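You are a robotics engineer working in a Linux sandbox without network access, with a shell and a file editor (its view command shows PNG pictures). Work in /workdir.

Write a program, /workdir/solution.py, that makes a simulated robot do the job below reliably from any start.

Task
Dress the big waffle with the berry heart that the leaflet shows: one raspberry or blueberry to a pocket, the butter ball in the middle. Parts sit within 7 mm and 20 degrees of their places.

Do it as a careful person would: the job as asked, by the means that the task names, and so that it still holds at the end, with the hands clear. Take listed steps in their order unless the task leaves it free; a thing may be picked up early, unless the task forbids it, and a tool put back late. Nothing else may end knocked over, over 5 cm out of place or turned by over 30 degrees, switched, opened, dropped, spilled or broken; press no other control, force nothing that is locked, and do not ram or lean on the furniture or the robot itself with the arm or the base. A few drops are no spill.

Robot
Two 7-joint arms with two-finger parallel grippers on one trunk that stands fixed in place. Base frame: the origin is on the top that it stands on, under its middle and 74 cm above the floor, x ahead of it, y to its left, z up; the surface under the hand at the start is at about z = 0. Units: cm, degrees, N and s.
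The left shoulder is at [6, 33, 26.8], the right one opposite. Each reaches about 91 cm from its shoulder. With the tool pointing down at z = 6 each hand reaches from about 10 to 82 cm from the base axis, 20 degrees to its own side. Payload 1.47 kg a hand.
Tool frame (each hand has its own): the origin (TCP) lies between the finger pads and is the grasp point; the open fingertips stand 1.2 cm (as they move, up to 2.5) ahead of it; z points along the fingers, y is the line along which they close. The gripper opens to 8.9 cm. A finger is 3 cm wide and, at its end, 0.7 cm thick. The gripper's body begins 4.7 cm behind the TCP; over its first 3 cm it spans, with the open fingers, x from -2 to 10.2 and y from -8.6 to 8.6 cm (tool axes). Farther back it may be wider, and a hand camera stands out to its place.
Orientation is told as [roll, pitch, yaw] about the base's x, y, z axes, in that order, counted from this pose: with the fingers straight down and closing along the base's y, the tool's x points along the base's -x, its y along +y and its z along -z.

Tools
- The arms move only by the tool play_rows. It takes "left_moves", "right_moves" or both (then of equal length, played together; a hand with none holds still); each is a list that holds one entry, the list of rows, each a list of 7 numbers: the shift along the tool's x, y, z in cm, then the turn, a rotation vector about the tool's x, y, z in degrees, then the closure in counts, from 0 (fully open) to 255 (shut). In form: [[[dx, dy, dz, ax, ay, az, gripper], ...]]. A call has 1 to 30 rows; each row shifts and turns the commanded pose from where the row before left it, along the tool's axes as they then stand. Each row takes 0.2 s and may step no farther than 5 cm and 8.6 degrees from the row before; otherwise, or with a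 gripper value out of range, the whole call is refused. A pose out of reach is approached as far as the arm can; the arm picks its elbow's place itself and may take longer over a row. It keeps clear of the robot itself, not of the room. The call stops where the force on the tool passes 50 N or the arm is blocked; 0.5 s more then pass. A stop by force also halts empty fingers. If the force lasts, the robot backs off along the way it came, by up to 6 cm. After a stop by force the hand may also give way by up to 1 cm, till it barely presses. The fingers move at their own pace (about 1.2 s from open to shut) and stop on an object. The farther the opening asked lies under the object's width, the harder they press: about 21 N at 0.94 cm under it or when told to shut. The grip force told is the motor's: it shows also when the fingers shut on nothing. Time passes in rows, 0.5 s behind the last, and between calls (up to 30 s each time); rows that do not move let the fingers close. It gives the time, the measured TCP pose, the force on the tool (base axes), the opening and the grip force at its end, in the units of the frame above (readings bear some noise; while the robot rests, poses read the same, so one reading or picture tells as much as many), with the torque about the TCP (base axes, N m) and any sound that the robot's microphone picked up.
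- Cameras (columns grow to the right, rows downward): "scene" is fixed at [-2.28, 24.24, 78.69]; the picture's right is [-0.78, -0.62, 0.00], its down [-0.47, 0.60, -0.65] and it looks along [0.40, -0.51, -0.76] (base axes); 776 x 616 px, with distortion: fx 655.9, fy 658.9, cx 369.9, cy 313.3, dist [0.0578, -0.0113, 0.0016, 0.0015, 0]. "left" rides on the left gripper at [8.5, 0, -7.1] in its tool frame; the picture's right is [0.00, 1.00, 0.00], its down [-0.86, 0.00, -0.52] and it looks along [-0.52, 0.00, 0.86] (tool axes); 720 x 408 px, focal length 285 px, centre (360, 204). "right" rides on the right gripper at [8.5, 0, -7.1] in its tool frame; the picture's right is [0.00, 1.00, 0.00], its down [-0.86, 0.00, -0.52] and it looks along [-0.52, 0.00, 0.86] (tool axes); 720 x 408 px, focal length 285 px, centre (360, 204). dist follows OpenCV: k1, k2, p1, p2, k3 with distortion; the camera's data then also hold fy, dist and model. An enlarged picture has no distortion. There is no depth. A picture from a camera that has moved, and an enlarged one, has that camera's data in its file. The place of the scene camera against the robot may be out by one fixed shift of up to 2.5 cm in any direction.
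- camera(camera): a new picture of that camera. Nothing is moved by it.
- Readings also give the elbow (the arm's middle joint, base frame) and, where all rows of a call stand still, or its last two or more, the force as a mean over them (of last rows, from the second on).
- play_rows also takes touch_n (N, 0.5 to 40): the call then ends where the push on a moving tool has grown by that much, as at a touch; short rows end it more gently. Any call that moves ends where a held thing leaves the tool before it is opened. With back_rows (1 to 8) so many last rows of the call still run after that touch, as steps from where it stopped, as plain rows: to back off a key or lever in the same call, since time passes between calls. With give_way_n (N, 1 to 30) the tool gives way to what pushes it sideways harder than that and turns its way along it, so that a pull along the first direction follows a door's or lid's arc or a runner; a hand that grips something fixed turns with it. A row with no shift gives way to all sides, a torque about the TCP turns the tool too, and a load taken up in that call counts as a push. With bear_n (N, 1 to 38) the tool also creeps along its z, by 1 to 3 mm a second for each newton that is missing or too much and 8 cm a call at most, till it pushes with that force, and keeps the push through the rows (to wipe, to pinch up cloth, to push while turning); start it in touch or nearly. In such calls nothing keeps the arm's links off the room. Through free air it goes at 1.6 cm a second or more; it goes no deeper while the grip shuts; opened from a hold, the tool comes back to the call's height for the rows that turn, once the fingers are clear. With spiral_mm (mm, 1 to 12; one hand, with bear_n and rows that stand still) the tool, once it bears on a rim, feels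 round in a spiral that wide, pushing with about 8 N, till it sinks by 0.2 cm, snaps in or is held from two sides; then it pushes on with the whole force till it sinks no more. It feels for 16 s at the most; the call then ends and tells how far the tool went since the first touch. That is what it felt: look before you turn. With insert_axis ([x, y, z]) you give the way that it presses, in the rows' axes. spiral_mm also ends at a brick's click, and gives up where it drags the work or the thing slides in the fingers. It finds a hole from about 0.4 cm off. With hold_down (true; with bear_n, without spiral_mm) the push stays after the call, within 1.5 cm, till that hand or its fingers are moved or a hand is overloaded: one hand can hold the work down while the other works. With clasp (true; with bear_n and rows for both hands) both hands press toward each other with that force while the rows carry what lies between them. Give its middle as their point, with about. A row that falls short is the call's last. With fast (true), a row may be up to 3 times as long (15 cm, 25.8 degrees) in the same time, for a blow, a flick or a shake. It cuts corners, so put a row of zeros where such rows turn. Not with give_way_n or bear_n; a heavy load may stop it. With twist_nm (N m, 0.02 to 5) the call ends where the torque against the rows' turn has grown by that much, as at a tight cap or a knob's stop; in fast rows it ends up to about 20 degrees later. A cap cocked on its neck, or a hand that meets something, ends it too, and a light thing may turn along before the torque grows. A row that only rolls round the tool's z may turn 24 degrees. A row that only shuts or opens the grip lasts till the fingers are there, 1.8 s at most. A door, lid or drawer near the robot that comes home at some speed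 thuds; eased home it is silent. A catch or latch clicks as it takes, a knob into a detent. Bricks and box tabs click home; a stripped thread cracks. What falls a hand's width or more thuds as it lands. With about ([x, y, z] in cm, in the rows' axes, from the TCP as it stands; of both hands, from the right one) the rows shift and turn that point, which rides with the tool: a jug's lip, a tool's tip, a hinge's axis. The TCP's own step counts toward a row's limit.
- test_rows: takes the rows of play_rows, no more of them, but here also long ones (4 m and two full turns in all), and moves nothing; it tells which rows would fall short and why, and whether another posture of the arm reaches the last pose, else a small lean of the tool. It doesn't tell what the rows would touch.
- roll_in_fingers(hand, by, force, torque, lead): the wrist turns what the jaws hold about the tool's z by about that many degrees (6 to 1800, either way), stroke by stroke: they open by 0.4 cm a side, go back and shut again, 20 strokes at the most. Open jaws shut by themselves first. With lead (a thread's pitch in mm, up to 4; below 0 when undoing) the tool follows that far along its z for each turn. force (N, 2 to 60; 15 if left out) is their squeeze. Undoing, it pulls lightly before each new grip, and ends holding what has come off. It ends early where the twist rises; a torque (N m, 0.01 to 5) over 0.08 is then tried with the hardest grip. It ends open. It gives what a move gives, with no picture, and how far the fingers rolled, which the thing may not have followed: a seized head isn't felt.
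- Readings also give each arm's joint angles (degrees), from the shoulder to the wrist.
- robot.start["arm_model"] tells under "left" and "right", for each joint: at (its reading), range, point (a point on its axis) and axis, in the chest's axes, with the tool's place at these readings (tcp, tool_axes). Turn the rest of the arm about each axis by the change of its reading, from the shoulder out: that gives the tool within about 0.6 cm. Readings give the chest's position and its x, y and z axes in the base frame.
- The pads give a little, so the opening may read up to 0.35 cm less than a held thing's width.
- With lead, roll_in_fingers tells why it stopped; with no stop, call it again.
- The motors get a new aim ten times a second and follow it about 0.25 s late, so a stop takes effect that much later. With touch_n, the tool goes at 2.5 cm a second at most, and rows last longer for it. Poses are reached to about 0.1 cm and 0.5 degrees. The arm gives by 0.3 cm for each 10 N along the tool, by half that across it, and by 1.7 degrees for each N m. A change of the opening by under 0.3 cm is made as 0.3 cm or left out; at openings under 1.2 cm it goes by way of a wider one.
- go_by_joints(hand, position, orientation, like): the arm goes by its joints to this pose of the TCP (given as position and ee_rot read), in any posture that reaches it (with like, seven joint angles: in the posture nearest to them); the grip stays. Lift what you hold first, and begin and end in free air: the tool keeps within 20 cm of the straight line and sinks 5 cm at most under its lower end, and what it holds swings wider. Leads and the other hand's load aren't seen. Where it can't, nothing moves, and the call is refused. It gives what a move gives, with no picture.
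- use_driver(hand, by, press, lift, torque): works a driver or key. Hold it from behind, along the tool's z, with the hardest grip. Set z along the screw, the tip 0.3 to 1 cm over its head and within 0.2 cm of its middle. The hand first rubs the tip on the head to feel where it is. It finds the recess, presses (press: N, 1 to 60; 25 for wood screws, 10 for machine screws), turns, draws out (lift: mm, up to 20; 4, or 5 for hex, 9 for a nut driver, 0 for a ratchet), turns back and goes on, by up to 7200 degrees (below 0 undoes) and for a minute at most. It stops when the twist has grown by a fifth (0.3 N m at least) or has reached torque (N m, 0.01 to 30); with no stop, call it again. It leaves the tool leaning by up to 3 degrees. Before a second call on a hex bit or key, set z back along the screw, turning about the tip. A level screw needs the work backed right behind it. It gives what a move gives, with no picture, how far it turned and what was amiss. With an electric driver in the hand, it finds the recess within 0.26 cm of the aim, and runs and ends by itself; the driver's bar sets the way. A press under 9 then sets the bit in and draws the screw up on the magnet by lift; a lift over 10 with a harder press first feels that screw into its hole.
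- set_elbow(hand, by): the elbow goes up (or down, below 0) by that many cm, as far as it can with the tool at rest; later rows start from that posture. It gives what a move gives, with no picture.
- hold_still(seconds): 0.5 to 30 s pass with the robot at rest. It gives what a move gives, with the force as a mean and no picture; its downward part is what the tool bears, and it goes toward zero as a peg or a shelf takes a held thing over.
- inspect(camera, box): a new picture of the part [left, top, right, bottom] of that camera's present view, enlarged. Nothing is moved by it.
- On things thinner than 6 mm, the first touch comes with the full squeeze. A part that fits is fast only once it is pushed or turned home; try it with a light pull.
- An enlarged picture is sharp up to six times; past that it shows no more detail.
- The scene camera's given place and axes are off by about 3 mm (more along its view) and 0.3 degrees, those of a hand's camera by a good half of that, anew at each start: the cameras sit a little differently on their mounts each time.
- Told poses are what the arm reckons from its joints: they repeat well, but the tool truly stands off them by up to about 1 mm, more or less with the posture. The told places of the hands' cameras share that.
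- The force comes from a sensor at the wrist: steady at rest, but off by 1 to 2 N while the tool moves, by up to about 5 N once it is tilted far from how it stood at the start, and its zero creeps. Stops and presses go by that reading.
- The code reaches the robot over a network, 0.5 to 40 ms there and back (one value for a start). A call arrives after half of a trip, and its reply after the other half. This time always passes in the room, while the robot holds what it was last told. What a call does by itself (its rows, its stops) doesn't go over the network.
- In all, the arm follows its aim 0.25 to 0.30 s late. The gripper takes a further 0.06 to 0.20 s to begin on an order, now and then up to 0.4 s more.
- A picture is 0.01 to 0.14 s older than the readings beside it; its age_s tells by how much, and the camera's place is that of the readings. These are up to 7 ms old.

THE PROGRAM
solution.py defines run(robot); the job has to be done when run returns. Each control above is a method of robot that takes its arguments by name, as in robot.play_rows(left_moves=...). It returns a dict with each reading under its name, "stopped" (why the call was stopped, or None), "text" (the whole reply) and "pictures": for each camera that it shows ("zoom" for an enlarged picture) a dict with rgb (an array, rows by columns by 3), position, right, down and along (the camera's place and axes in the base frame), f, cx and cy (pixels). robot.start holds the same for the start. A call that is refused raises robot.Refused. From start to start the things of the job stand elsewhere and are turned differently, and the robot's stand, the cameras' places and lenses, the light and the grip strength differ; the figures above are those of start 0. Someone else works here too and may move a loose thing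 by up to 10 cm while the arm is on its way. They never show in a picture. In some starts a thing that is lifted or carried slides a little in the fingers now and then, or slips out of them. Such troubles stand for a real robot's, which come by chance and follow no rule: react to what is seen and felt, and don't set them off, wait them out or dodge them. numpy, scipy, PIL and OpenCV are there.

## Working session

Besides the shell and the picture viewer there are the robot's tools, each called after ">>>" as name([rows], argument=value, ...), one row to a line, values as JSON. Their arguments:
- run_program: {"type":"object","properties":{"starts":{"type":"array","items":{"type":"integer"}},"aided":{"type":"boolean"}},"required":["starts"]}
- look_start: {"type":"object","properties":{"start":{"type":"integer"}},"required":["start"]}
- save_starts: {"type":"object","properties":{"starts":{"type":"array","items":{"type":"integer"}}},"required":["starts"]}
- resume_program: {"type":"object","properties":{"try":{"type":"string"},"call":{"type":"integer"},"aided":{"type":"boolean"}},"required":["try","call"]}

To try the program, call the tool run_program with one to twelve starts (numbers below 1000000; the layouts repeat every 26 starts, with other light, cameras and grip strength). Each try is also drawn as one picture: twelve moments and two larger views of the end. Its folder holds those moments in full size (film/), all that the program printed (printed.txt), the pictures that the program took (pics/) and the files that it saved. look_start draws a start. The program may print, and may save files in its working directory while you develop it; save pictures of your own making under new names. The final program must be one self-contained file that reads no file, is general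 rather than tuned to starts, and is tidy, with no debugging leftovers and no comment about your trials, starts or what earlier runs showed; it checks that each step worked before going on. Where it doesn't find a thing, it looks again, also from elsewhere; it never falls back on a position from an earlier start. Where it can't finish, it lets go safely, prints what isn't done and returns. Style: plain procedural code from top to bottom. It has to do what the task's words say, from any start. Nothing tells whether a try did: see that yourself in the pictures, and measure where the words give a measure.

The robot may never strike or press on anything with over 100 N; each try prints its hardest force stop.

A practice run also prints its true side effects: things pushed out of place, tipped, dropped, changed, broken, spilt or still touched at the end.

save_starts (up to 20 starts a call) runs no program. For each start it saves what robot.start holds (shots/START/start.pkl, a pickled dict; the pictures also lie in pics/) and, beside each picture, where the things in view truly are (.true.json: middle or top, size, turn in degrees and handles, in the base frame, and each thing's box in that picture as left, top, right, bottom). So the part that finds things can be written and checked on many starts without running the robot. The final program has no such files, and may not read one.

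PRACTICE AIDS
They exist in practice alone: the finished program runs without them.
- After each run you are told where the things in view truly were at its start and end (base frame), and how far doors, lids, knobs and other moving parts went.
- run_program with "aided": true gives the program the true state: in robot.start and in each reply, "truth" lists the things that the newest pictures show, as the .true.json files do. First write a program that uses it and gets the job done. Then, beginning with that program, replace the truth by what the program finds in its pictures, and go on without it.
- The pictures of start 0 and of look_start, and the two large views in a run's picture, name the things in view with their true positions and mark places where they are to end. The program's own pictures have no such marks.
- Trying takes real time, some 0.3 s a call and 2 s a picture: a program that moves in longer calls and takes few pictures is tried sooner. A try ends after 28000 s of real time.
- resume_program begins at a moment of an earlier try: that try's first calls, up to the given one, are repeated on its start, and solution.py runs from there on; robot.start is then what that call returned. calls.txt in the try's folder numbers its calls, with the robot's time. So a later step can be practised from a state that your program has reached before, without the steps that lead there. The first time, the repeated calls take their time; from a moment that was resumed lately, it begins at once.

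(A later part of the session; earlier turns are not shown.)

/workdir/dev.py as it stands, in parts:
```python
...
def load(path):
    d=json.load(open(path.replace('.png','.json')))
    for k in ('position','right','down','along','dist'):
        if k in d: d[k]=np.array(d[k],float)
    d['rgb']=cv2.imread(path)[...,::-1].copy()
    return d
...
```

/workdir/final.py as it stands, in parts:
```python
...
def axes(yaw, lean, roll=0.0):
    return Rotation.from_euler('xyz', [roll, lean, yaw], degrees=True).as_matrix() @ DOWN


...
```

```bash
cd /workdir && cat p3_plan.py p4_job.py dbg.py
```

```text
# ---------------------------------------------------------------- planning
# The heart, in the leaflet's order: kind, pockets away from the robot, pockets to the left.
HEART = [('butter ball', 0, 0),
         ('blueberry', 0, 1), ('blueberry', 0, -1), ('blueberry', 1, 1), ('blueberry', 1, -1), ('blueberry', -1, 0),
         ('raspberry', 1, 0), ('raspberry', 2, 1), ('raspberry', 2, -1), ('raspberry', 1, 2), ('raspberry', 1, -2),
         ('raspberry', 0, 2), ('raspberry', 0, -2), ('raspberry', -1, 1), ('raspberry', -1, -1), ('raspberry', -2, 0)]
TRAVEL = 7.5      # fingertip height at which a held part clears the dressed waffle
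BITE = 0.22       # how far the fingertips reach past a part's middle
UPRIGHT = 14      # the tilt up to which a part counts as standing
LEANS = [(-12, BITE), (-24, BITE), (15, BITE), (30, BITE), (45, BITE), (53, 0.2), (53, 0.1), (55, 0.0)]   # with their bites


def pocket_place(world, pocket, kind):
    return at_height(to_table(world['waffle'], np.array(pocket) * PITCH), POCKET_FLOOR + KINDS[kind][1])


def ring(centre, radius, z, count=None):
    turn = np.linspace(0, 2 * np.pi, count or int(radius * 14), endpoint=False)
    return at_height(centre[:2] + radius * np.c_[np.cos(turn), np.sin(turn)], z)


def tray_rim():
    around = ring(np.zeros(2), 1, 0, 240)[:, :2]
    around = around / np.abs(around).max(1, keepdims=True) * TRAY_HALF
    inner = np.clip(around, TRAY_CORNER - TRAY_HALF, TRAY_HALF - TRAY_CORNER)
    return inner + (around - inner) / np.linalg.norm(around - inner, axis=1, keepdims=True) * (TRAY_CORNER - 0.3)


def leaflet_points(world):
    along, up = np.meshgrid(np.arange(-LEAFLET_HALF - 1, LEAFLET_HALF + 2, 2), np.arange(0, 30, 2))
    return at_height(to_table(world['leaflet'], np.stack([up * LEAFLET_SLOPE, along], -1)), up).reshape(-1, 3)


def obstacles(world, near, ignore=None, reach=13):
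    """Balls (x, y, z, radius) that stand for what the hand must not touch around that spot."""
    waffle = world['waffle']
    groups = [(np.array([part['at']]), KINDS[part['kind']][0]) for part in world['parts'] if part is not ignore]
    groups += [(ring(waffle, PLATE_RADIUS - 0.1, PLATE_RIM - 0.2), 0.25),
               (ring(waffle, PLATE_RADIUS - 1.0, PLATE_RIM - 0.6), 0.2), (world['clutter'], 0.3)]
    groups += [(ring(waffle, radius, WAFFLE_TOP - 0.6), 0.45) for radius in WAFFLE_RADIUS - np.arange(0.4, 9, 1.5)]
    groups += [(ring(waffle, WAFFLE_RADIUS - 0.4, WAFFLE_TOP - 1.5), 0.45)]
    if world['tray'] is not None:
        groups.append((at_height(to_table(world['tray'], tray_rim()), TRAY_RIM - 0.3), 0.3))
    balls = np.vstack([np.c_[points, np.full(len(points), radius)] for points, radius in groups])
    balls = balls[np.linalg.norm(balls[:, :2] - near[:2], axis=1) < reach]
    leaflet = leaflet_points(world)
    return np.vstack([balls, np.c_[leaflet, np.full(len(leaflet), 1.5)]])


def clearance(pose, balls, gap=3.0):
    """The room between the hand, its fingers that far apart, and the nearest of these balls."""
    tip, yaw, lean = pose
    x, y, z = ((balls[:, :3] - tip) @ axes(yaw, lean)).T
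    y, back = np.abs(y), -z
    # x from, x to, y from, y to, rounding, behind the tips from, to
    pieces = np.array([(-1.5, 1.5, 0.7, gap / 2 + 0.75, 0, 0, 2.1), (-1.5, 1.5, 0.7, gap / 2 + 1.8, 0, 2.1, 4.6),
                       (-2, 2, 0, 5.8, 0, 4.6, 10.2), (0, 10.3, 0, 2, 0, 7.2, 11.5), (0, 0, 0, 1.5, 4.2, 10.2, 21),
                       (0, 0, 0, 0, 8, 21, 24), (0, 0, 0, 0, 11.5, 24, 31)]).T[..., None]
    across = np.hypot(x - np.clip(x, pieces[0], pieces[1]), y - np.clip(y, pieces[2], pieces[3])) - pieces[4]
    distance = np.hypot(np.maximum(across, 0), back - np.clip(back, pieces[5], pieces[6]))
    return (distance.min(0) - balls[:, 3]).min()


def strain(pose):
    """A rough measure of how far a pose lies outside what the arm can take; 0 inside."""
    tip, yaw, lean = pose
    frame = axes(yaw, lean)
    wrist = polar(tip - 27.2 * frame[:, 2])[0] + 7.6 * frame[2, 2] ** 2
    hand = tip + np.array([(1.5, 0, 0), (-1.5, 0, 0), (0, 5, -6), (0, -5, -6), (10, 0, -9), (0, 0, -20)]) @ frame.T
    to_base = np.linalg.norm(hand[:, :2] - BASE, axis=1) - [7.3, 7.3, 9, 9, 9, 13]
    to_post = np.linalg.norm(hand[:, :2], axis=1) - [5, 5, 7, 7, 7, 9]
    roll = abs(yaw - polar(tip)[1] - 32)
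    return sum(max(0, over) for over in (wrist - 61, 21 - wrist, -to_base.min(), -to_post.min(), (roll - 150) / 8))


def backed_off(pose, distance):
    tip, yaw, lean = pose
    return tip - distance * axes(yaw, lean)[:, 2], yaw, lean


def hover_for(pose):
    return backed_off(pose, max(6.0, TRAVEL - pose[0][2]) if pose[0][2] < 2.5 or pose[2] else TRAVEL - pose[0][2])


def raised(pose):
    return np.array([*pose[0][:2], max(pose[0][2], TRAVEL)]), pose[1], pose[2]


def drawn_in(pose):
    """The pose moved to where the hand has room to turn."""
    radius, angle = polar(pose[0])
    radius, angle = np.clip(radius, 24, 30 if pose[2] else 34), np.radians(np.clip(angle, -20, 55))
    tip = at_height(BASE + radius * np.array([np.cos(angle), np.sin(angle)]), max(pose[0][2], TRAVEL + 1))
    return tip, pose[1], pose[2]


def find_route(robot, world, goal, then=()):
    """A way to the goal that the arm can go, clear of the leaflet, and from there on through `then`."""
    start = present_pose()
    balls = np.c_[leaflet_points(world), np.full(len(leaflet_points(world)), 1.0)]
    level = [(drawn_in(pose)[0], pose[1], 0.0) for pose in (start, goal)]
    found = None
    for middle in ([drawn_in(start), *level, drawn_in(goal)], []):
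        route = [raised(start), *middle, raised(goal), goal]
        poses = [pose for a, b in zip(route, route[1:]) for pose in between(a, b, 3, 15)]
        ends = min(0, clearance(start, balls), clearance(goal, balls))
        if min(clearance(pose, balls) for pose in poses) < ends - 0.3 or not in_reach(robot, [*route, *then]):
            break
        found = route
    return found


def holding_pose(place, yaw, lean, offset):
    """The pose in which a part at `offset` (tool axes, from the fingertips) is at that place."""
    return place - axes(yaw, lean) @ offset, yaw, lean


def crowding(room):
    return 2.5 * np.clip(0.7 - room, 0, None) + 12 * np.clip(0.2 - room, 0, None)


def tilt_of(axis):
    return np.degrees(np.arccos(np.clip(axis[2], -1, 1)))


def righting_lean(axis):
    """The hand's lean that best stands up a part held with this axis (tool axes), and the tilt left."""
    lean = np.clip(np.degrees(np.arctan2(axis[0], -axis[2])), -33, 55)
    return lean, tilt_of(axes(0, lean) @ axis)


def grasps(kind):
    """Leans, each with the part's place on the pads: off their middle as far as their lower corners need."""
    result = [(0, np.array([along, 0, -BITE])) for along in (0, 0.8, -0.8)]
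    for lean, bite in LEANS:
        drop = KINDS[kind][1] - 0.12 - bite * np.cos(np.radians(lean))
        along = max(0, 1.5 - drop / abs(np.sin(np.radians(lean))))
        result.append((lean, np.array([-np.sign(lean) * along, 0, -bite])))
    return result


def grasp_choices(world, part):
    """(yaw, lean, offset) of the grasps of a part, the best first."""
    balls = obstacles(world, part['at'], part, 26)
    fallen = tilt_of(part['axis']) > UPRIGHT
    first = np.degrees(np.arctan2(part['axis'][1], part['axis'][0])) if fallen else polar(part['at'])[1]
    choices = []
    for yaw in within_wrist(first + np.arange(0, 360, 15), part['at']):
        for lean, offset in grasps(part['kind']):
            along, bite = offset[0], -offset[2]
            if 'pocket' in part:
                offset[2] = min(-0.02, WAFFLE_TOP + 0.04 - part['at'][2])
            pose = holding_pose(part['at'], yaw, lean, offset)
            room = min(clearance(pose, balls), clearance(backed_off(pose, 3), balls))
            cost = crowding(room) + 0.8 * strain(pose) + 0.6 * abs(along) + abs(yaw + 30) / 250
            cost += (2.0 + abs(lean) / 40 + 8 * (BITE - bite)) if lean else 0
            if fallen:
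                cost += righting_lean(part['axis'] @ axes(yaw, lean))[1] / 7
            if room > -0.25 and not (lean and 'pocket' in part):
                choices.append((cost, yaw, lean, offset))
    return [choice[1:] for choice in sorted(choices, key=lambda choice: choice[0])]


def free_spots(world, ignore=None):
    """Places on the bare table or tray, on the parts' side of the waffle, the roomiest first."""
    spots = MAP[::6, ::6].reshape(-1, 2)
    radius = np.linalg.norm(spots - BASE, axis=1)
    spots = spots[(radius > 20) & (radius < 44) & (spots[:, 0] > 13) & (spots[:, 1] > world['waffle'][1])]
    balls = obstacles(world, HUB[0], ignore, 60)
    room = (cdist(spots, balls[:, :2]) - balls[:, 3]).min(1)
    awkward = np.abs(np.linalg.norm(spots - BASE, axis=1) - 29) / 10 + np.clip(spots[:, 0] - 34, 0, None) / 5
    return spots[np.argsort(awkward - np.minimum(room, 4.5))]


# ---------------------------------------------------------------- looking about
LOOKOUTS = [((31, -38, 15), 0, 10), ((33, -16, 15), 0, 5), ((33, 4, 15), 0, 5), ((21, -9, 16), 75, 10),
            ((37, 4, 20), 180, 20), ((24, 7, 20), 180, 5), ((16, -9, 19), 180, 5), ((22, -18, 18), 130, 0),
            ((35, -24, 20), 180, 20)]
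MORE_LOOKOUTS = [((24, -46, 16), -60, 0), ((36, -32, 14), 20, 10), ((38, -8, 14), -20, 5), ((26, 12, 15), 90, 0),
                 ((16, 10, 16), 200, 0), ((14, -14, 14), 215, 0), ((28, -8, 14), -80, 10)]


def snap(robot):
    return robot.camera(camera='right')['pictures']['right']


def pictures_from(robot, lookouts):
    pictures = []
    for tip, yaw, lean in lookouts:
        tip = np.array(tip, float)
        high = np.array([*present_pose()[0][:2], max(present_pose()[0][2], 12)]), *present_pose()[1:]
        move(robot, [high, (tip, yaw, lean)] if pictures else [raised(present_pose()), drawn_in(high), (tip, yaw, lean)])
        pictures.append(snap(robot))
    return pictures


def find_clutter(world, views):
    """Points on whatever else lies about: spots that no view shows as bare table or tray."""
    def bareness(view):
        return view['light'] * ((np.abs(view['red']) < 0.25) & (np.abs(view['blue']) < 0.4))

    seen = from_above(views, bareness, 0.7)
    brightest = np.nan_to_num(np.fmax.reduce(seen)).astype(np.float32)
    around = cv2.morphologyEx(brightest, cv2.MORPH_CLOSE, np.ones((45, 45)))
    taken = (brightest < 0.66 * around + 0.02) & (np.isfinite(seen).sum(0) > 1)
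    taken &= np.linalg.norm(MAP - world['waffle'][:2], axis=-1) > PLATE_RADIUS + 1.5
    taken &= (np.linalg.norm(MAP - BASE, axis=-1) > 14) & (MAP[..., 0] > 9)
    taken &= to_local(world['leaflet'], MAP)[..., 0] < -0.5
    for part in world['parts']:
        taken &= np.linalg.norm(MAP - part['at'][:2], axis=-1) > 2.0
    taken = cv2.morphologyEx(taken.astype(np.uint8), cv2.MORPH_OPEN, np.ones((5, 5)))
    return at_height(MAP[::3, ::3][taken[::3, ::3] > 0], 1.4)


def understand(pictures):
    """What these pictures show: the parts, the waffle, the tray, the leaflet and the clutter."""
    first = 'white' not in state
    if first:
        state['white'] = table_white(pictures)
    views = [make_view(picture) for picture in pictures]
    world = {'waffle': find_waffle(views), 'tray': find_tray(views),
             'parts': [part for kind in KINDS for part in triangulate(views, kind)]}
    if world['waffle'] is None:
        return None
    if first:
        state['mount'] = find_mount_error(world, views)
        return understand(pictures)
    for part in world['parts']:
        pocket = tuple(np.rint(to_local(world['waffle'], part['at']) / PITCH).astype(int).tolist())
        if np.linalg.norm(part['at'] - pocket_place(world, pocket, part['kind'])) < 0.6 and np.hypot(*pocket) < 3.3:
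            part['pocket'] = pocket
            part['at'][2] = pocket_place(world, pocket, part['kind'])[2]
        elif abs(part['at'][2] - standing_height(world, part)) < 0.45:
            part['at'][2] = standing_height(world, part)
    world['leaflet'] = find_leaflet(views, world['waffle'])
    world['clutter'] = find_clutter(world, views)
    return world


def missing(world):
    kinds = [part['kind'] for part in world['parts']]
    return [kind for kind in KINDS if kinds.count(kind) < sum(entry[0] == kind for entry in HEART)]


def survey(robot, before):
    """Looks over the whole table. Parts that are still where they were keep what was known of them."""
    held = [state['held']] if holds() else []
    if not held:
        set_jaws(robot, AJAR)
    pictures = []
    for lookouts in (LOOKOUTS, MORE_LOOKOUTS):
        pictures += pictures_from(robot, lookouts)
        world = understand(pictures)
        if world is not None:
            world['parts'] += held if holds() else []
            if not missing(world):
                break
    for part in world['parts'] if world else []:
        same = [old for old in before['parts'] if old['kind'] == part['kind'] and 'axis' in old
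                and np.linalg.norm(old['at'] - part['at']) < 0.4] if before else [{'axis': UP}]
        if same:
            part['axis'] = same[0]['axis']
    return world


# ---------------------------------------------------------------- handling
def holds():
    return 'held' in state and state['reply']['right_grip_force'] > 0.45


def closure_for(gap):
    return int(round(255 * (1 - gap / 8.88)))


def grip(robot, kind):
    """Closes on a soft part with 2 to 3 N. Says whether it is between the fingers.

    Jaws that stop short of the opening asked may go on to their full squeeze. So a short
    order sets them closing, and the next row asks for the width at which they will stop:
    a change too small to be made, which leaves the light press as it is."""
    clear = KINDS[kind][2]
    for press in (9, 10, 11):
        set_jaws(robot, clear)
        reply = call(robot, 'play_rows', right_moves=[[[0, 0, -0.1, 0, 0, 0, clear + press],
                                                      [0, 0, 0.1, 0, 0, 0, clear + 4]]])
        reply = set_jaws(robot, closure_for(reply['right_opening']))
        if reply['right_grip_force'] > 1.1:
            return True
        set_jaws(robot, AJAR)
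    return False


def creep(robot, pose):
    """Goes the last of the way gently. Returns by how much it fell short."""
    if not move(robot, [backed_off(pose, 2.0)], step=0.5, touch_n=5):
        move(robot, [pose], step=0.2, touch_n=3.5)
    return np.linalg.norm(present_pose()[0] - pose[0])


def held_offset(view, kind, expected):
    """Where the part sits between the fingers (tool axes, from the tips); None if it doesn't show."""
    tcp, frame = tool_frame()
    tip = tcp + TIP * frame[:, 2]
    offsets = flat_grid(expected, 1.4, 0.04)
    offsets = offsets[np.abs(offsets[:, 1] - expected[1]) < 0.3]
    place, score = best_fit(view, kind, tip + offsets @ frame.T, held=True)
    return (place - tip) @ frame * [1, 0, 1] if score > 0.15 else None


def pick(robot, world, part):
    """Picks the part up, noting in it how it sits in the fingers. Says whether that worked."""
    tries = 0
    for yaw, lean, offset in grasp_choices(world, part)[:150]:
        grasp = holding_pose(part['at'], yaw, lean, offset)
        route = tries < 3 and find_route(robot, world, hover_for(grasp), [grasp])
        if not route:
            continue
        tries += 1
        state['closure'] = AJAR
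        if move(robot, route):
            return False
        place = pinpoint(make_view(snap(robot)), part['kind'], part['at'])
        if place is None:
            return False
        part['at'] = place
        grasp = holding_pose(place, yaw, lean, offset)
        if not in_reach(robot, [grasp]):
            continue
        if creep(robot, grasp) < 0.3 and grip(robot, part['kind']):
            tcp, frame = tool_frame()
            state['held'] = part
            part.update(offset=((place - tcp) @ frame - [0, 0, TIP]) * [1, 0, 1], axis_held=part.pop('axis') @ frame)
            part.pop('pocket', None)
            move(robot, [backed_off(grasp, 1.5), hover_for(grasp)], step=1.5)
            return holds()
        move(robot, [backed_off(grasp, 2.5), hover_for(grasp)], step=1.5)
    return False


def let_go(robot, pose):
    set_jaws(robot, closure_for(state['reply']['right_opening'] + 0.5))
    del state['held']
    move(robot, [backed_off(pose, 1.6)], step=0.5)
    move(robot, [hover_for(pose)])


def lowering_pose(place, kind, yaw, lean, offset):
    """The pose that has the held part just over that place, and the fingers' corners off the ground."""
    tip, yaw, lean = holding_pose(place + [0, 0, 0.1], yaw, lean, offset)
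    lowest = place[2] - KINDS[kind][1] + 0.12 + 1.5 * abs(np.sin(np.radians(lean)))
    return np.array([*tip[:2], max(tip[2], lowest)]), yaw, lean


def set_down(robot, world, part):
    """Stands the held part on a free spot, as upright as the hand can lean for it."""
    kind = part['kind']
    lean, tilt = righting_lean(part['axis_held'])
    for xy in free_spots(world, part)[:90:3]:
        place = at_height(xy, ground_height(world, xy) + KINDS[kind][1])
        balls = obstacles(world, place, part, 26)
        poses = [lowering_pose(place, kind, yaw, lean, part['offset']) for yaw in polar(xy)[1] + np.arange(-120, 181, 20)]
        poses = [pose for pose in poses if clearance(pose, balls) > 0.5]

        def cost(pose):
            outward = (axes(*pose[1:]) @ part['axis_held'])[:2] @ (xy - BASE) / polar(xy)[0]
            return strain(pose) + abs(pose[1] - present_pose()[1]) / 90 - 8 * outward * (tilt > 25)

        for pose in sorted(poses, key=cost)[:4]:
            route = find_route(robot, world, hover_for(pose), [pose])
            if route:
                if move(robot, route) or not holds():
                    return False
                if creep(robot, pose) > 0.6 or not holds():
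                    move(robot, [hover_for(pose)], step=1.5)
                    return False
                let_go(robot, pose)
                found = pinpoint(make_view(snap(robot)), kind, place, 2.0)
                if found is not None:
                    part['at'] = found
                return found is not None
    return False


def seating_pose(world, pocket, kind, yaw, offset):
    tip, yaw, lean = holding_pose(pocket_place(world, pocket, kind), yaw, 0.0, offset)
    return np.array([*tip[:2], max(tip[2] + 0.1, WAFFLE_TOP + 0.18)]), yaw, lean


def put_in_pocket(robot, world, part, pocket):
    kind = part['kind']
    balls = obstacles(world, pocket_place(world, pocket, kind), part)
    balls = balls[balls[:, 2] > WAFFLE_TOP - 0.3]
    poses = [seating_pose(world, pocket, kind, world['waffle'][2] + turn, part['offset']) for turn in (0, -90, 90, 180)]
    held_yaw = present_pose()[1]
    for pose in sorted(poses, key=lambda pose: crowding(clearance(pose, balls, 2.3)) + abs(pose[1] - held_yaw) / 2000):
        route = find_route(robot, world, hover_for(pose), [pose])
        if route:
            break
    else:
        return set_down(robot, world, part)
    if move(robot, route) or not holds():
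        return False
    view = make_view(snap(robot))
    waffle, offset = find_waffle([view]), held_offset(view, kind, part['offset'])
    if waffle is None or np.linalg.norm(waffle[:2] - world['waffle'][:2]) > 0.6:
        return False
    world['waffle'] = waffle
    pose = seating_pose(world, pocket, kind, pose[1], part['offset'])
    if creep(robot, pose) > 0.5 or not holds():
        move(robot, [hover_for(pose)], step=1.5)
        return False
    let_go(robot, pose)
    place = pinpoint(make_view(snap(robot)), kind, pocket_place(world, pocket, kind), 0.5)
    if place is not None:
        part.update(at=place, pocket=pocket, axis=UP)
    return place is not None


def in_heart(part):
    return (part['kind'], *part.get('pocket', ())) in HEART


def next_step(robot, world):
    """Brings one part nearer to its place. Says whether all went as planned."""
    filled = [part['pocket'] for part in world['parts'] if in_heart(part)]
    empty = [entry for entry in HEART if entry[1:] not in filled]
    if not holds():
        loose = [part for part in world['parts'] if not in_heart(part)]
        strays = [part for part in loose if np.linalg.norm(part['at'][:2] - world['waffle'][:2]) < WAFFLE_RADIUS]
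        loose = strays or [part for part in loose if part['kind'] == empty[0][0]]
        if not loose:
            return False
        part = min(loose, key=lambda part: polar(part['at'])[0])
        part.setdefault('axis', UP)
        if not pick(robot, world, part):
            return False
    part = state['held']
    pockets = [entry[1:] for entry in empty if entry[0] == part['kind']]
    if pockets and tilt_of(DOWN @ part['axis_held']) < UPRIGHT / 2:
        return put_in_pocket(robot, world, part, pockets[0])
    return set_down(robot, world, part)


def run(robot):
    state.clear()
    state.update(reply=robot.start, closure=AJAR, mount=np.zeros(6))
    park_left_arm(robot)
    turn_wrist_outward(robot)
    world = survey(robot, None)
    setbacks = 0
    while setbacks < 8 and sum(map(in_heart, world['parts'])) < len(HEART):
        if not next_step(robot, world):
            setbacks += 1
            world = survey(robot, world) or world
    move(robot, [raised(present_pose()), HUB])
    move(robot, [(at_height(world['waffle'][:2] + [-3, 0], 12), 0, 0)])
    snap(robot)


# ================= debugging wrappers
import time as _time, pickle as _pickle
np.set_printoptions(suppress=True, precision=2, linewidth=200)
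_T = {'truth': None, 'log': []}
def _near(p, kind=None):
    T = [t for t in (_T['truth'] or []) if t['name'] in KINDS and kind in (None, t['name'])]
    if not T or p is None: return ''
    t = min(T, key=lambda t: np.linalg.norm(np.array(t['centre']) - p))
    return 'TRUE %s d=%s tilt=%s' % (t['centre'], np.array(t['centre']) - p, t['tilt'])
class _Spy:
    def __init__(s, r): s.r = r; s.start = r.start; s.Refused = r.Refused; s.tests = 0; s.n = 0
    def __getattr__(s, name):
        def f(**kw):
            r = getattr(s.r, name)(**kw)
            if name == 'test_rows': s.tests += 1
            if r.get('truth') and r.get('pictures'): _T['truth'] = r['truth']
            if r.get('pictures'):
                s.n += 1
                _T['log'].append((name, r.get('truth'), {k: state['reply'].get(k) for k in ('right_position', 'right_ee_rot', 'right_opening', 'clock')}))
            if r.get('stopped'): print('   STOPPED t=%s' % r['clock'], r['stopped'], r['right_position'], r['right_force'], r['right_opening'], r['right_grip_force'])
            if name == 'play_rows' and ('sound' in r['text'].lower() or 'thud' in r['text']): print('   SOUND', [l for l in r['text'].split('\n') if 'sound' in l.lower() or 'thud' in l])
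            return r
        return f
def _wrap(name, after):
    f = globals()[name]
    def g(*a, **k):
        r = f(*a, **k); after(r, *a, **k); return r
    globals()[name] = g
def _clock(): return 't=%.0f' % state['reply']['clock']
def _und(w, pictures):
    if w is None: print('no world'); return
    print(_clock(), 'WORLD', len(pictures), 'pics', len(w['parts']), 'parts', sum('pocket' in p for p in w['parts']), 'seated; waffle', w['waffle'], 'tray', w['tray'], 'leaflet', w['leaflet'], 'mount', state['mount'], 'clutter', len(w['clutter']))
_wrap('understand', _und)
_wrap('pinpoint', lambda r, view, kind, guess, *a: print('   pinpoint', kind, guess, '->', r, _near(r if r is not None else guess, kind)))
def _held(r, view, kind, expected, *a):
    tcp, frame = tool_frame(); tip = tcp + TIP * frame[:, 2]
    T = [t for t in (_T['truth'] or []) if t['name'] == kind]
    s = ''
    if T:
        t = min(T, key=lambda t: np.linalg.norm(np.array(t['centre']) - tip)); s = 'TRUE %s tilt %s' % ((t['centre'] - tip) @ frame, t['tilt'])
    print('   held', expected, '->', r, s, 'gf', state['reply']['right_grip_force'], 'open', state['reply']['right_opening'])
_wrap('held_offset', _held)
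_wrap('creep', lambda r, robot, pose: print('   creep', '%.2f' % r, 'SHORT ' + state['reply']['text'][:300] if r > 0.3 else '', pose[0], 'yaw %.0f lean %.0f' % pose[1:], 'err', present_pose()[0] - pose[0], 'F', state['reply']['right_force']))
_wrap('pick', lambda r, robot, world, part, *a: print(_clock(), 'PICK', part['kind'], part['at'], '->', r, part.get('offset'), 'gf', state['reply']['right_grip_force'], 'open', state['reply']['right_opening'], 'tests', robot.tests))
_wrap('set_down', lambda r, robot, world, part, *a: print(_clock(), 'SET', part['kind'], part['at'], r, 'tests', robot.tests))
_wrap('put_in_pocket', lambda r, robot, world, part, pocket: print(_clock(), 'PUT', part['kind'], pocket, r, 'waffle', world['waffle']))
_wrap('grip', lambda r, robot, kind: print('   grip', r, state['reply']['right_opening'], state['reply']['right_grip_force']))
_run = run
def run(robot):
    t0 = _time.time()
    import io, contextlib, traceback
    buf = io.StringIO()
    try:
        with contextlib.redirect_stdout(buf):
            try: _run(_Spy(robot))
            except Exception: traceback.print_exc(file=buf); print('CRASH')
    finally:
        open('log.txt', 'w').write(buf.getvalue())
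        out = buf.getvalue()
        print({k: out.count(k) for k in ('STOPPED', 'SHORT', 'False', 'WORLD', 'SET ', 'CRASH')})
        _pickle.dump(_T['log'], open('log.pkl', 'wb'))
        print('END', _clock(), 'real %.0f' % (_time.time() - t0), [(t['name'][:4], t['tilt']) for t in (_T['truth'] or []) if t['tilt'] > 5])
```

```bash
cd /workdir && cut -c1-210 runs/039_start34/log.txt | head -130
```

```text
t=38 WORLD 9 pics 16 parts 0 seated; waffle [ 30.6  -36.     0.14] tray [32.6 -7.   0.5] leaflet [ 49.8 -23.    0. ] mount [ 0.14 -0.01 -0.11  0.06  0.1  -0.05] clutter 1438
t=38 WORLD 9 pics 16 parts 0 seated; waffle [ 30.6  -36.     0.14] tray [32.6 -7.   0.5] leaflet [ 49.8 -23.    0. ] mount [ 0.14 -0.01 -0.11  0.06  0.1  -0.05] clutter 1438
   pinpoint butter ball [43.37 -8.68  1.3 ] -> [43.42 -8.68  1.3 ] TRUE [43.6, -8.7, 1.3] d=[ 0.18 -0.02  0.  ] tilt=0
   creep 0.02  [43.42 -8.68  1.08] yaw -27 lean 0 err [-0.02  0.01  0.01] F [0.0, -0.8, 0.0]
   grip True 1.8 3.8
t=60 PICK butter ball [43.42 -8.68  1.3 ] -> True [-0.07 -0.   -0.18] gf 3.3 open 1.8 tests 3
   held [-0.07 -0.   -0.18] -> [-0.07  0.   -0.18] TRUE [-0.24  0.04 -0.25] tilt 0 gf 3.8 open 1.8
   creep 0.02  [ 30.59 -35.96   3.38] yaw 0 lean 0 err [-0.01 -0.01  0.01] F [-0.1, 0.2, 0.0]
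   pinpoint butter ball [ 30.66 -35.96   3.3 ] -> [ 30.71 -35.93   3.3 ] TRUE [30.9, -35.9, 3.3] d=[0.19 0.03 0.  ] tilt=0
t=71 PUT butter ball (0, 0) True waffle [ 30.66 -35.96   0.33]
   pinpoint blueberry [ 10.34 -24.95   0.75] -> [ 10.26 -24.97   0.75] TRUE [10.6, -25.0, 0.8] d=[ 0.34 -0.03  0.05] tilt=0
   pinpoint blueberry [ 10.26 -24.97   0.75] -> [ 10.31 -25.     0.75] TRUE [10.6, -25.0, 0.8] d=[ 0.29 -0.    0.05] tilt=0
   creep 0.11  [  9.85 -25.49   1.32] yaw 47 lean 53 err [0.07 0.07 0.04] F [0.1, 0.2, 0.1]
   grip True 1.61 2.7
t=86 PICK blueberry [ 10.31 -25.     0.75] -> True [-0.87 -0.   -0.07] gf 3.1 open 1.61 tests 22
   creep 0.07  [30.16 -8.96  1.9 ] yaw 106 lean 53 err [-0.05  0.02 -0.03] F [-0.4, 0.1, 0.1]
   pinpoint blueberry [30.   -8.4   1.15] -> [29.68 -8.22  1.15] TRUE [29.9, -8.2, 1.2] d=[0.22 0.02 0.05] tilt=0
t=98 SET blueberry [29.68 -8.22  1.15] True tests 27
   pinpoint blueberry [11.44 -5.42  0.75] -> [11.54 -5.42  0.75] TRUE [11.7, -5.4, 0.8] d=[0.16 0.02 0.05] tilt=0
   creep 0.04  [11.54 -5.42  0.53] yaw 19 lean 0 err [-0.04  0.02  0.01] F [-0.2, -0.1, -0.1]
   grip True 1.61 3.0
t=112 PICK blueberry [11.54 -5.42  0.75] -> True [-0.03 -0.   -0.22] gf 3.1 open 1.61 tests 30
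   held [-0.03 -0.   -0.22] -> [-0.35 -0.   -0.22] TRUE [-0.18  0.06 -0.26] tilt 1 gf 2.5 open 1.61
   creep 0.10  [ 30.63 -33.29   3.38] yaw -90 lean 0 err [ 0.09  0.02 -0.03] F [0.0, -0.2, -0.1]
   pinpoint blueberry [ 30.63 -33.32   3.15] -> [ 30.33 -33.72   3.15] TRUE [30.7, -33.5, 3.2] d=[0.37 0.22 0.05] tilt=0
t=125 PUT blueberry (0, 1) True waffle [ 30.64 -36.02   0.26]
   pinpoint blueberry [ 26.45 -12.7    1.15] -> [ 26.45 -12.67   1.15] TRUE [26.7, -12.7, 1.2] d=[ 0.25 -0.03  0.05] tilt=0
   creep 0.06  [ 26.45 -11.87   0.93] yaw 90 lean 0 err [ 0.01 -0.02  0.05] F [-0.1, -0.2, 0.4]
   grip True 1.61 2.3
t=142 PICK blueberry [ 26.45 -12.67   1.15] -> True [ 0.77  0.   -0.17] gf 2.8 open 1.61 tests 35
   held [ 0.77  0.   -0.17] -> [ 0.77 -0.   -0.17] TRUE [ 0.72 -0.   -0.19] tilt 0 gf 2.1 open 1.61
   creep 0.05  [ 30.63 -39.47   3.38] yaw -90 lean 0 err [-0.03  0.01  0.03] F [-0.5, -0.3, -0.2]
   pinpoint blueberry [ 30.63 -38.7    3.15] -> [ 30.38 -38.8    3.15] TRUE [30.6, -38.7, 3.2] d=[0.22 0.1  0.05] tilt=0
t=156 PUT blueberry (0, -1) True waffle [ 30.62 -36.     0.28]
   pinpoint blueberry [29.68 -8.22  1.15] -> [29.65 -8.17  1.15] TRUE [29.9, -8.2, 1.2] d=[ 0.25 -0.03  0.05] tilt=0
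   creep 0.12  [29.65 -8.17  0.93] yaw -29 lean 0 err [-0.06  0.02  0.1 ] F [-0.2, -0.2, 0.1]
   grip True 1.61 3.3
t=169 PICK blueberry [29.65 -8.17  1.15] -> True [-0.04  0.   -0.14] gf 2.9 open 1.61 tests 40
   held [-0.04  0.   -0.14] -> [-0.52 -0.   -0.14] TRUE [-0.21 -0.01 -0.18] tilt 0 gf 2.3 open 1.61
   creep 0.10  [ 33.15 -33.25   3.38] yaw 180 lean 0 err [-0.1  -0.    0.01] F [0.9, -0.3, 1.3]
   pinpoint blueberry [ 33.11 -33.25   3.15] -> None TRUE [33.5, -33.2, 3.2] d=[0.39 0.05 0.05] tilt=54
t=185 PUT blueberry (1, 1) False waffle [ 30.45 -35.99   0.86]
t=212 WORLD 9 pics 16 parts 4 seated; waffle [ 30.46 -35.98   0.55] tray [32.6 -7.   0.5] leaflet [ 49.8 -22.8   0. ] mount [ 0.14 -0.01 -0.11  0.06  0.1  -0.05] clutter 1428
   pinpoint blueberry [34.94 -0.77  1.15] -> [34.97 -0.62  1.15] TRUE [35.2, -0.8, 1.2] d=[ 0.23 -0.18  0.05] tilt=0
   creep 0.04  [34.94 -0.12  1.13] yaw 93 lean -24 err [0.04 0.   0.  ] F [-0.1, -0.4, 0.1]
   grip True 1.61 2.5
t=228 PICK blueberry [34.97 -0.62  1.15] -> True [ 0.45  0.   -0.15] gf 3.0 open 1.61 tests 45
   creep 0.04  [28.82 -7.93  1.3 ] yaw 87 lean -24 err [-0.02 -0.    0.04] F [0.0, -0.5, 0.2]
   pinpoint blueberry [28.8  -8.4   1.15] -> [28.58 -8.5   1.15] TRUE [28.8, -8.6, 1.2] d=[ 0.22 -0.1   0.05] tilt=0
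t=238 SET blueberry [28.58 -8.5   1.15] True tests 47
   pinpoint blueberry [28.58 -8.5   1.15] -> [28.58 -8.62  1.15] TRUE [28.8, -8.6, 1.2] d=[0.22 0.02 0.05] tilt=0
   creep 0.12  [28.58 -8.62  0.93] yaw -28 lean 0 err [-0.06  0.08  0.06] F [-0.3, -0.5, 0.1]
   grip True 1.55 2.2
t=253 PICK blueberry [28.58 -8.62  1.15] -> True [-0.11 -0.   -0.13] gf 2.0 open 1.55 tests 50
   held [-0.11 -0.   -0.13] -> [-0.03  0.   -0.13] TRUE [-0.34  0.04 -0.15] tilt 0 gf 2.3 open 1.55
   creep 0.09  [ 33.16 -38.64   3.38] yaw 181 lean 0 err [-0.01  0.01  0.09] F [0.9, -0.1, 1.6]
   pinpoint blueberry [ 33.05 -38.64   3.15] -> [ 33.12 -38.59   3.15] TRUE [33.5, -38.5, 3.2] d=[0.38 0.09 0.05] tilt=54
t=269 PUT blueberry (1, -1) True waffle [ 30.32 -35.96   0.51]
   pinpoint blueberry [44.03 -3.47  1.15] -> [44.03 -3.47  1.15] TRUE [44.3, -3.5, 1.2] d=[ 0.27 -0.03  0.05] tilt=0
   creep 0.09  [44.03 -3.47  0.93] yaw -37 lean 0 err [-0.03  0.08 -0.04] F [-0.3, -0.6, -0.2]
   grip True 1.61 3.6
t=287 PICK blueberry [44.03 -3.47  1.15] -> True [-0.06 -0.   -0.26] gf 3.3 open 1.61 tests 55
   held [-0.06 -0.   -0.26] -> [-0.1  -0.   -0.26] TRUE [-0.34 -0.01 -0.29] tilt 0 gf 3.5 open 1.61
   creep 0.06  [ 27.73 -35.97   3.38] yaw 1 lean 0 err [-0.05  0.02  0.03] F [-0.4, -0.5, -0.2]
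   pinpoint blueberry [ 27.79 -35.97   3.15] -> [ 27.79 -35.94   3.15] TRUE [28.0, -36.0, 3.2] d=[ 0.21 -0.06  0.05] tilt=0
t=299 PUT blueberry (-1, 0) True waffle [ 30.49 -35.94   0.71]
   pinpoint raspberry [ 16.34 -18.95   1.  ] -> [ 16.39 -18.95   1.  ] TRUE [16.6, -19.0, 1.0] d=[ 0.21 -0.05  0.  ] tilt=0
   creep 0.13  [ 16.39 -18.95   0.78] yaw -36 lean 0 err [-0.06 -0.11  0.  ] F [-0.2, -0.4, -0.2]
   grip True 1.77 2.4
t=312 PICK raspberry [ 16.39 -18.95   1.  ] -> True [ 0.01  0.   -0.22] gf 2.1 open 1.77 tests 60
   held [ 0.01  0.   -0.22] -> [ 0.09 -0.   -0.22] TRUE [-0.14 -0.03 -0.23] tilt 0 gf 1.8 open 1.77
   creep 0.02  [ 33.19 -35.95   3.38] yaw 1 lean 0 err [-0.01 -0.01  0.01] F [-0.5, -0.5, -0.1]
   pinpoint raspberry [ 33.18 -35.95   3.4 ] -> [ 33.1  -35.92   3.4 ] TRUE [33.3, -36.0, 3.4] d=[ 0.2  -0.08  0.  ] tilt=0
t=323 PUT raspberry (1, 0) True waffle [ 30.48 -35.97   0.39]
   pinpoint raspberry [  2.88 -15.6    1.  ] -> [  2.88 -15.58   1.  ] TRUE [3.1, -15.6, 1.0] d=[ 0.22 -0.02  0.  ] tilt=0
   creep 0.08  [  2.88 -15.58   0.78] yaw -5 lean 0 err [-0.07  0.01  0.04] F [-0.5, -0.5, 0.3]
   grip True 1.71 1.6
t=337 PICK raspberry [  2.88 -15.58   1.  ] -> True [-0.08 -0.   -0.19] gf 1.5 open 1.71 tests 65
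   held [-0.08 -0.   -0.19] -> [-0.44 -0.   -0.19] TRUE [-0.28 -0.05 -0.13] tilt 0 gf 2.1 open 1.71
   creep 0.08  [ 35.72 -33.22   3.38] yaw 180 lean 0 err [-0.06  0.04 -0.01] F [0.2, -0.3, 0.5]
   pinpoint raspberry [ 35.64 -33.23   3.4 ] -> [ 35.66 -33.35   3.4 ] TRUE [35.9, -33.2, 3.5] d=[0.24 0.15 0.1 ] tilt=58
t=351 PUT raspberry (2, 1) True waffle [ 30.27 -35.99   0.7 ]
   pinpoint raspberry [ 12.15 -14.79   1.  ] -> [ 12.17 -14.76   1.  ] TRUE [12.4, -14.8, 1.0] d=[ 0.23 -0.04  0.  ] tilt=0
   creep 0.02  [ 12.17 -14.76   0.78] yaw -34 lean 0 err [-0.    0.01  0.02] F [-0.3, -0.5, -0.5]
   grip True 1.77 3.3
t=369 PICK raspberry [ 12.17 -14.76   1.  ] -> True [-0.01 -0.   -0.2 ] gf 3.0 open 1.77 tests 70
   held [-0.01 -0.   -0.2 ] -> [ 0.07  0.   -0.2 ] TRUE [-0.15  0.   -0.23] tilt 0 gf 3.2 open 1.77
   creep 0.06  [ 35.66 -38.62   3.38] yaw 1 lean 0 err [-0.04 -0.05 -0.01] F [-0.6, -0.6, -0.4]
   pinpoint raspberry [ 35.67 -38.62   3.4 ] -> [ 35.54 -38.57   3.4 ] TRUE [35.8, -38.6, 3.4] d=[ 0.26 -0.03  0.  ] tilt=0
t=381 PUT raspberry (2, -1) True waffle [ 30.23 -36.     0.93]
   pinpoint raspberry [ 18.38 -12.43   1.4 ] -> [ 18.38 -12.4    1.4 ] TRUE [18.7, -12.4, 1.4] d=[0.32 0.   0.  ] tilt=0
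   creep 0.03  [ 18.38 -12.4    1.18] yaw -31 lean 0 err [-0.   -0.03 -0.01] F [-0.8, -0.9, -0.2]
   grip True 1.77 2.3
t=394 PICK raspberry [ 18.38 -12.4    1.4 ] -> True [ 0.02  0.   -0.23] gf 2.9 open 1.77 tests 75
   held [ 0.02  0.   -0.23] -> [-0.14  0.   -0.23] TRUE [-0.29  0.02 -0.27] tilt 0 gf 3.0 open 1.77
   creep 0.08  [ 32.75 -30.5    3.38] yaw 91 lean 0 err [ 0.03 -0.01  0.07] F [-0.4, -1.8, 0.5]
   pinpoint raspberry [ 32.75 -30.51   3.4 ] -> [ 32.75 -30.41   3.4 ] TRUE [32.9, -30.4, 3.4] d=[0.15 0.01 0.  ] tilt=0
t=406 PUT raspberry (1, 2) True waffle [ 30.14 -35.96   1.  ]
   pinpoint raspberry [ 28.27 -21.19   1.  ] -> [ 28.3  -21.16   1.  ] TRUE [28.5, -21.2, 1.0] d=[ 0.2  -0.04  0.  ] tilt=0
   creep 0.05  [ 28.3  -21.16   0.78] yaw -77 lean 0 err [-0.02  0.04  0.03] F [-0.8, -0.6, -0.5]
   grip True 1.77 2.7
t=423 PICK raspberry [ 28.3  -21.16   1.  ] -> True [-0.05  0.   -0.19] gf 2.8 open 1.77 tests 80
   held [-0.05  0.   -0.19] -> [-0.05  0.   -0.19] TRUE [-0.17 -0.05 -0.23] tilt 1 gf 2.2 open 1.77
   creep 0.04  [ 32.98 -41.26   3.38] yaw 91 lean 0 err [ 0.   -0.01  0.04] F [-0.6, -0.9, 0.0]
   pinpoint raspberry [ 32.97 -41.2    3.4 ] -> [ 32.82 -41.15   3.4 ] TRUE [33.0, -41.2, 3.4] d=[ 0.18 -0.05  0.  ] tilt=0
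t=437 PUT raspberry (1, -2) True waffle [ 30.16 -35.86   1.18]
   pinpoint raspberry [18.91 -7.32  1.4 ] -> [18.96 -7.27  1.4 ] TRUE [19.2, -7.3, 1.4] d=[ 0.24 -0.03  0.  ] tilt=0
   creep 0.07  [19.76 -7.22  1.18] yaw 3 lean 0 err [ 0.07 -0.01  0.  ] F [-0.7, -0.9, -0.6]
   grip True 1.77 3.1
t=450 PICK raspberry [18.96 -7.27  1.4 ] -> True [ 0.85 -0.   -0.16] gf 2.9 open 1.77 tests 85
   held [ 0.85 -0.   -0.16] -> [ 0.41 -0.   -0.16] TRUE [ 0.57  0.02 -0.16] tilt 0 gf 3.8 open 1.77
   creep 0.17  [ 29.13 -30.58   3.38] yaw 181 lean 0 err [0.14 0.08 0.05] F [0.1, -0.6, 0.3]
   pinpoint raspberry [ 29.98 -30.57   3.4 ] -> [ 29.7  -30.37   3.4 ] TRUE [30.0, -30.5, 3.4] d=[ 0.3  -0.13  0.  ] tilt=0
t=465 PUT raspberry (0, 2) True waffle [ 30.12 -35.96   1.49]
   pinpoint raspberry [23.05 -8.7   1.4 ] -> [23.05 -8.65  1.4 ] TRUE [23.3, -8.7, 1.4] d=[ 0.25 -0.05  0.  ] tilt=0
   creep 0.04  [23.05 -8.65  1.18] yaw -35 lean 0 err [0.03 0.03 0.  ] F [-0.7, -0.8, -0.2]
   grip True 1.77 2.7
t=483 PICK raspberry [23.05 -8.65  1.4 ] -> True [ 0.01 -0.   -0.22] gf 2.7 open 1.77 tests 90
   held [ 0.01 -0.   -0.22] -> [-0.07  0.   -0.22] TRUE [-0.25  0.01 -0.26] tilt 0 gf 2.8 open 1.77
   creep 0.14  [ 30.32 -41.27   3.38] yaw 1 lean 0 err [ 0.01 -0.09  0.11] F [-0.7, -1.0, -0.3]
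   pinpoint raspberry [ 30.31 -41.27   3.4 ] -> [ 30.33 -41.39   3.4 ] TRUE [30.5, -41.4, 3.4] d=[ 0.17 -0.01  0.  ] tilt=0
t=494 PUT raspberry (0, -2) True waffle [ 30.14 -35.87   1.8 ]
   pinpoint raspberry [ 33.81 -18.     1.  ] -> [ 33.79 -17.95   1.  ] TRUE [34.1, -18.0, 1.0] d=[ 0.31 -0.05  0.  ] tilt=0
   creep 0.10  [ 33.79 -17.95   0.78] yaw -32 lean 0 err [0.09 0.04 0.03] F [-0.9, -0.6, -0.3]
   grip True 1.71 2.0
t=506 PICK raspberry [ 33.79 -17.95   1.  ] -> True [ 0.06 -0.   -0.09] gf 1.9 open 1.71 tests 95
   held [ 0.06 -0.   -0.09] -> [-0.22 -0.   -0.09] TRUE [-0.2  -0.03 -0.15] tilt 0 gf 2.3 open 1.71
   creep 0.09  [ 27.3  -33.42   3.41] yaw -88 lean 0 err [-0.08  0.04  0.02] F [-0.9, 0.1, 0.3]
   pinpoint raspberry [ 27.29 -33.36   3.4 ] -> [ 27.09 -33.49   3.4 ] TRUE [27.3, -33.5, 3.4] d=[ 0.21 -0.01  0.  ] tilt=0
t=517 PUT raspberry (-1, 1) True waffle [ 30.07 -35.98   1.68]
```

```bash
cd /workdir && ls runs/039_start34 runs/039_start34/pics | head -30; cat runs/039_start34/pics/$(ls runs/039_start34/pics | grep json | sed -n 5p); tail -12 runs/039_start34/log.txt | cut -c1-200; cat runs/039_start34/printed.txt | tail -5
```

```text
runs/039_start34:
calls.txt
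film
film.png
log.pkl
log.txt
pics
printed.txt
solution.py

runs/039_start34/pics:
000_left.json
000_left.png
000_right.json
000_right.png
000_scene.json
000_scene.png
014_right.json
014_right.png
016_right.json
016_right.png
018_right.json
018_right.png
021_right.json
021_right.png
023_right.json
023_right.png
026_right.json
026_right.png
028_right.json
{"position": [25.15, -15.95, 25.47], "right": [-0.0033, 1.0, 0.0021], "down": [0.9004, 0.002, 0.4351], "along": [0.4351, 0.0033, -0.9004], "f": 285.2, "cx": 360.0, "cy": 204.0, "age_s": 0.051}   held [ 0.05 -0.   -0.17] -> [ 0.25  0.   -0.17] TRUE [-0.09 -0.01 -0.17] tilt 0 gf 3.0 open 1.71
   creep 0.08  [ 27.56 -38.74   3.38] yaw 2 lean 0 err [-0.02  0.   -0.08] F [-0.7, -0.9, -0.7]
   pinpoint raspberry [ 27.51 -38.74   3.4 ] -> [ 27.44 -38.74   3.4 ] TRUE [27.7, -38.7, 3.4] d=[0.26 0.04 0.  ] tilt=0
t=542 PUT raspberry (-1, -1) True waffle [ 30.13 -35.96   1.7 ]
   pinpoint raspberry [ 46.12 -31.55   1.  ] -> [ 46.14 -31.55   1.  ] TRUE [46.4, -31.6, 1.0] d=[ 0.26 -0.05  0.  ] tilt=0
   creep 0.09  [ 45.36 -31.37   0.78] yaw -13 lean 0 err [0.09 0.   0.  ] F [-0.6, -0.9, -0.5]
   grip True 1.71 2.6
t=555 PICK raspberry [ 46.14 -31.55   1.  ] -> True [-0.71 -0.   -0.2 ] gf 2.1 open 1.71 tests 105
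   held [-0.71 -0.   -0.2 ] -> [-0.59  0.   -0.2 ] TRUE [-0.98  0.03 -0.2 ] tilt 0 gf 1.6 open 1.71
   creep 0.09  [ 24.09 -36.13   3.38] yaw 2 lean 0 err [-0.01  0.05 -0.07] F [-1.0, -0.7, -0.2]
   pinpoint raspberry [ 24.8  -36.11   3.4 ] -> [ 24.7  -36.06   3.4 ] TRUE [25.0, -36.1, 3.4] d=[ 0.3  -0.04  0.  ] tilt=0
t=566 PUT raspberry (-2, 0) True waffle [ 30.19 -35.99   1.34]
{'STOPPED': 0, 'SHORT': 0, 'False': 1, 'WORLD': 3, 'SET ': 2, 'CRASH': 0}
END t=570 real 672 [('rasp', 60), ('blue', 55), ('blue', 55)]
```

```bash
cd /workdir && cat > t14.py <<'E'
import sys, json, glob, pickle, numpy as np
from final import *
np.set_printoptions(suppress=True, precision=3, linewidth=200)
d = sys.argv[1]
log = pickle.load(open(d + '/log.pkl', 'rb'))
js = sorted(glob.glob(d + '/pics/*_right.json'))[1:]
print(len(log), len(js))
for (name, truth, r), j in list(zip(log, js))[:40]:
    c = json.load(open(j))
    roll, lean, yaw = r['right_ee_rot']
    F = axes(yaw, lean, roll)
    w = [t for t in truth if 'waffle' in t['name']] if truth else []
    print(j[-14:], name, 'yaw %6.1f' % yaw, (np.array(c['position']) - r['right_position']) @ F, np.array(c['along']) @ F, np.array(c['right']) @ F, c['f'], [(t['name'], t.get('centre'), t.get('turn', t.get('yaw'))) for t in w][:1])
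E
python3 t14.py runs/039_start34
```

```text
72 72
014_right.json camera yaw   -0.1 [ 8.72   0.005 -7.185] [-0.515 -0.     0.857] [0.001 1.    0.001] 285.2 []
016_right.json camera yaw    0.2 [ 8.686  0.03  -7.172] [-0.515  0.     0.857] [ 0.  1. -0.] 285.2 []
018_right.json camera yaw    0.1 [ 8.697  0.022 -7.159] [-0.516  0.     0.857] [ 0.  1. -0.] 285.2 []
021_right.json camera yaw   75.1 [ 8.566  0.185 -7.205] [-0.517  0.002  0.856] [ 0.     1.    -0.002] 285.2 []
023_right.json camera yaw  179.8 [ 8.366 -0.027 -7.256] [-0.519  0.     0.855] [0.001 1.    0.   ] 285.2 []
026_right.json camera yaw -180.0 [ 8.348 -0.042 -7.18 ] [-0.519  0.001  0.855] [ 0.001  1.    -0.001] 285.2 []
028_right.json camera yaw  179.8 [ 8.344 -0.069 -7.207] [-0.52   0.001  0.854] [ 0.001  1.    -0.   ] 285.2 []
030_right.json camera yaw  129.9 [ 8.345  0.114 -7.179] [-0.517  0.002  0.856] [ 0.001  1.    -0.002] 285.2 []
033_right.json camera yaw -179.9 [ 8.387 -0.028 -7.262] [-0.518 -0.     0.855] [0.001 1.    0.001] 285.2 []
039_right.json camera yaw  -26.8 [ 8.683 -0.084 -7.2  ] [-0.515 -0.     0.857] [0.001 1.    0.001] 285.2 []
052_right.json camera yaw    0.2 [ 8.718  0.033 -7.224] [-0.516  0.     0.857] [0.001 1.    0.   ] 285.2 []
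059_right.json camera yaw    0.1 [ 8.69  0.03 -7.19] [-0.516  0.     0.857] [0.001 1.    0.   ] 285.2 []
075_right.json camera yaw   31.4 [ 8.687  0.144 -7.018] [-0.516  0.001  0.857] [ 0.001  1.    -0.   ] 285.2 []
080_right.json camera yaw   47.1 [ 8.675  0.177 -7.032] [-0.517  0.001  0.856] [ 0.002  1.    -0.   ] 285.2 []
102_right.json camera yaw  105.7 [ 8.594  0.192 -7.211] [-0.518  0.001  0.856] [ 0.002  1.    -0.   ] 285.2 []
107_right.json camera yaw   18.9 [ 8.68   0.061 -7.195] [-0.516  0.001  0.857] [ 0.     1.    -0.001] 285.2 []
120_right.json camera yaw  -89.4 [ 8.52  -0.19  -7.215] [-0.518 -0.002  0.856] [0.001 1.    0.002] 285.2 []
127_right.json camera yaw  -90.0 [ 8.52  -0.197 -7.22 ] [-0.517 -0.001  0.856] [0.    1.    0.002] 285.2 []
132_right.json camera yaw   89.7 [ 8.486  0.216 -7.209] [-0.517  0.002  0.856] [ 0.     1.    -0.002] 285.2 []
145_right.json camera yaw  -89.9 [ 8.515 -0.207 -7.201] [-0.517 -0.001  0.856] [0.001 1.    0.002] 285.2 []
152_right.json camera yaw  -89.3 [ 8.537 -0.181 -7.209] [-0.517 -0.002  0.856] [0.    1.    0.002] 285.2 []
156_right.json camera yaw  -29.1 [ 8.675 -0.078 -7.21 ] [-0.515 -0.001  0.857] [0.001 1.    0.001] 285.2 []
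170_right.json camera yaw -179.6 [ 8.315 -0.02  -7.201] [-0.519  0.     0.855] [-0.  1. -0.] 285.2 []
176_right.json camera yaw -179.7 [ 8.34  -0.026 -7.17 ] [-0.52   0.002  0.855] [ 0.001  1.    -0.001] 285.2 []
180_right.json camera yaw    0.1 [ 8.706  0.038 -7.163] [-0.516 -0.     0.857] [0.001 1.    0.001] 285.2 []
182_right.json camera yaw   -0.1 [ 8.686  0.026 -7.172] [-0.515  0.     0.857] [0.001 1.    0.001] 285.2 []
185_right.json camera yaw   -0.1 [ 8.7    0.036 -7.189] [-0.516 -0.     0.857] [0. 1. 0.] 285.2 []
187_right.json camera yaw   74.9 [ 8.54   0.174 -7.187] [-0.517  0.002  0.856] [ 0.     1.    -0.002] 285.2 []
189_right.json camera yaw -179.7 [ 8.366 -0.032 -7.245] [-0.519  0.     0.855] [ 0.  1. -0.] 285.2 []
191_right.json camera yaw  179.7 [ 8.346 -0.013 -7.227] [-0.519  0.     0.855] [ 0.  1. -0.] 285.2 []
194_right.json camera yaw -179.8 [ 8.341 -0.033 -7.22 ] [-0.519  0.001  0.855] [ 0.001  1.    -0.   ] 285.2 []
196_right.json camera yaw  129.7 [ 8.395  0.143 -7.215] [-0.517  0.002  0.856] [ 0.001  1.    -0.002] 285.2 []
198_right.json camera yaw -179.6 [ 8.386 -0.025 -7.24 ] [-0.52   0.     0.854] [0.001 1.    0.   ] 285.2 []
203_right.json camera yaw   92.8 [ 8.427  0.192 -7.183] [-0.517  0.001  0.856] [-0.     1.    -0.001] 285.2 []
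220_right.json camera yaw   87.0 [ 8.448  0.212 -7.196] [-0.517  0.001  0.856] [-0.001  1.    -0.002] 285.2 []
225_right.json camera yaw  -27.6 [ 8.698 -0.075 -7.185] [-0.516 -0.     0.857] [0.001 1.    0.001] 285.2 []
238_right.json camera yaw -179.3 [ 8.287 -0.034 -7.231] [-0.519  0.001  0.855] [ 0.001  1.    -0.001] 285.2 []
244_right.json camera yaw -179.2 [ 8.328 -0.016 -7.205] [-0.518 -0.     0.855] [0.    1.    0.001] 285.2 []
250_right.json camera yaw  -37.2 [ 8.675 -0.082 -7.211] [-0.516 -0.001  0.857] [0.001 1.    0.001] 285.2 []
262_right.json camera yaw    0.3 [ 8.677  0.023 -7.205] [-0.515  0.001  0.857] [ 0.001  1.    -0.   ] 285.2 []
```

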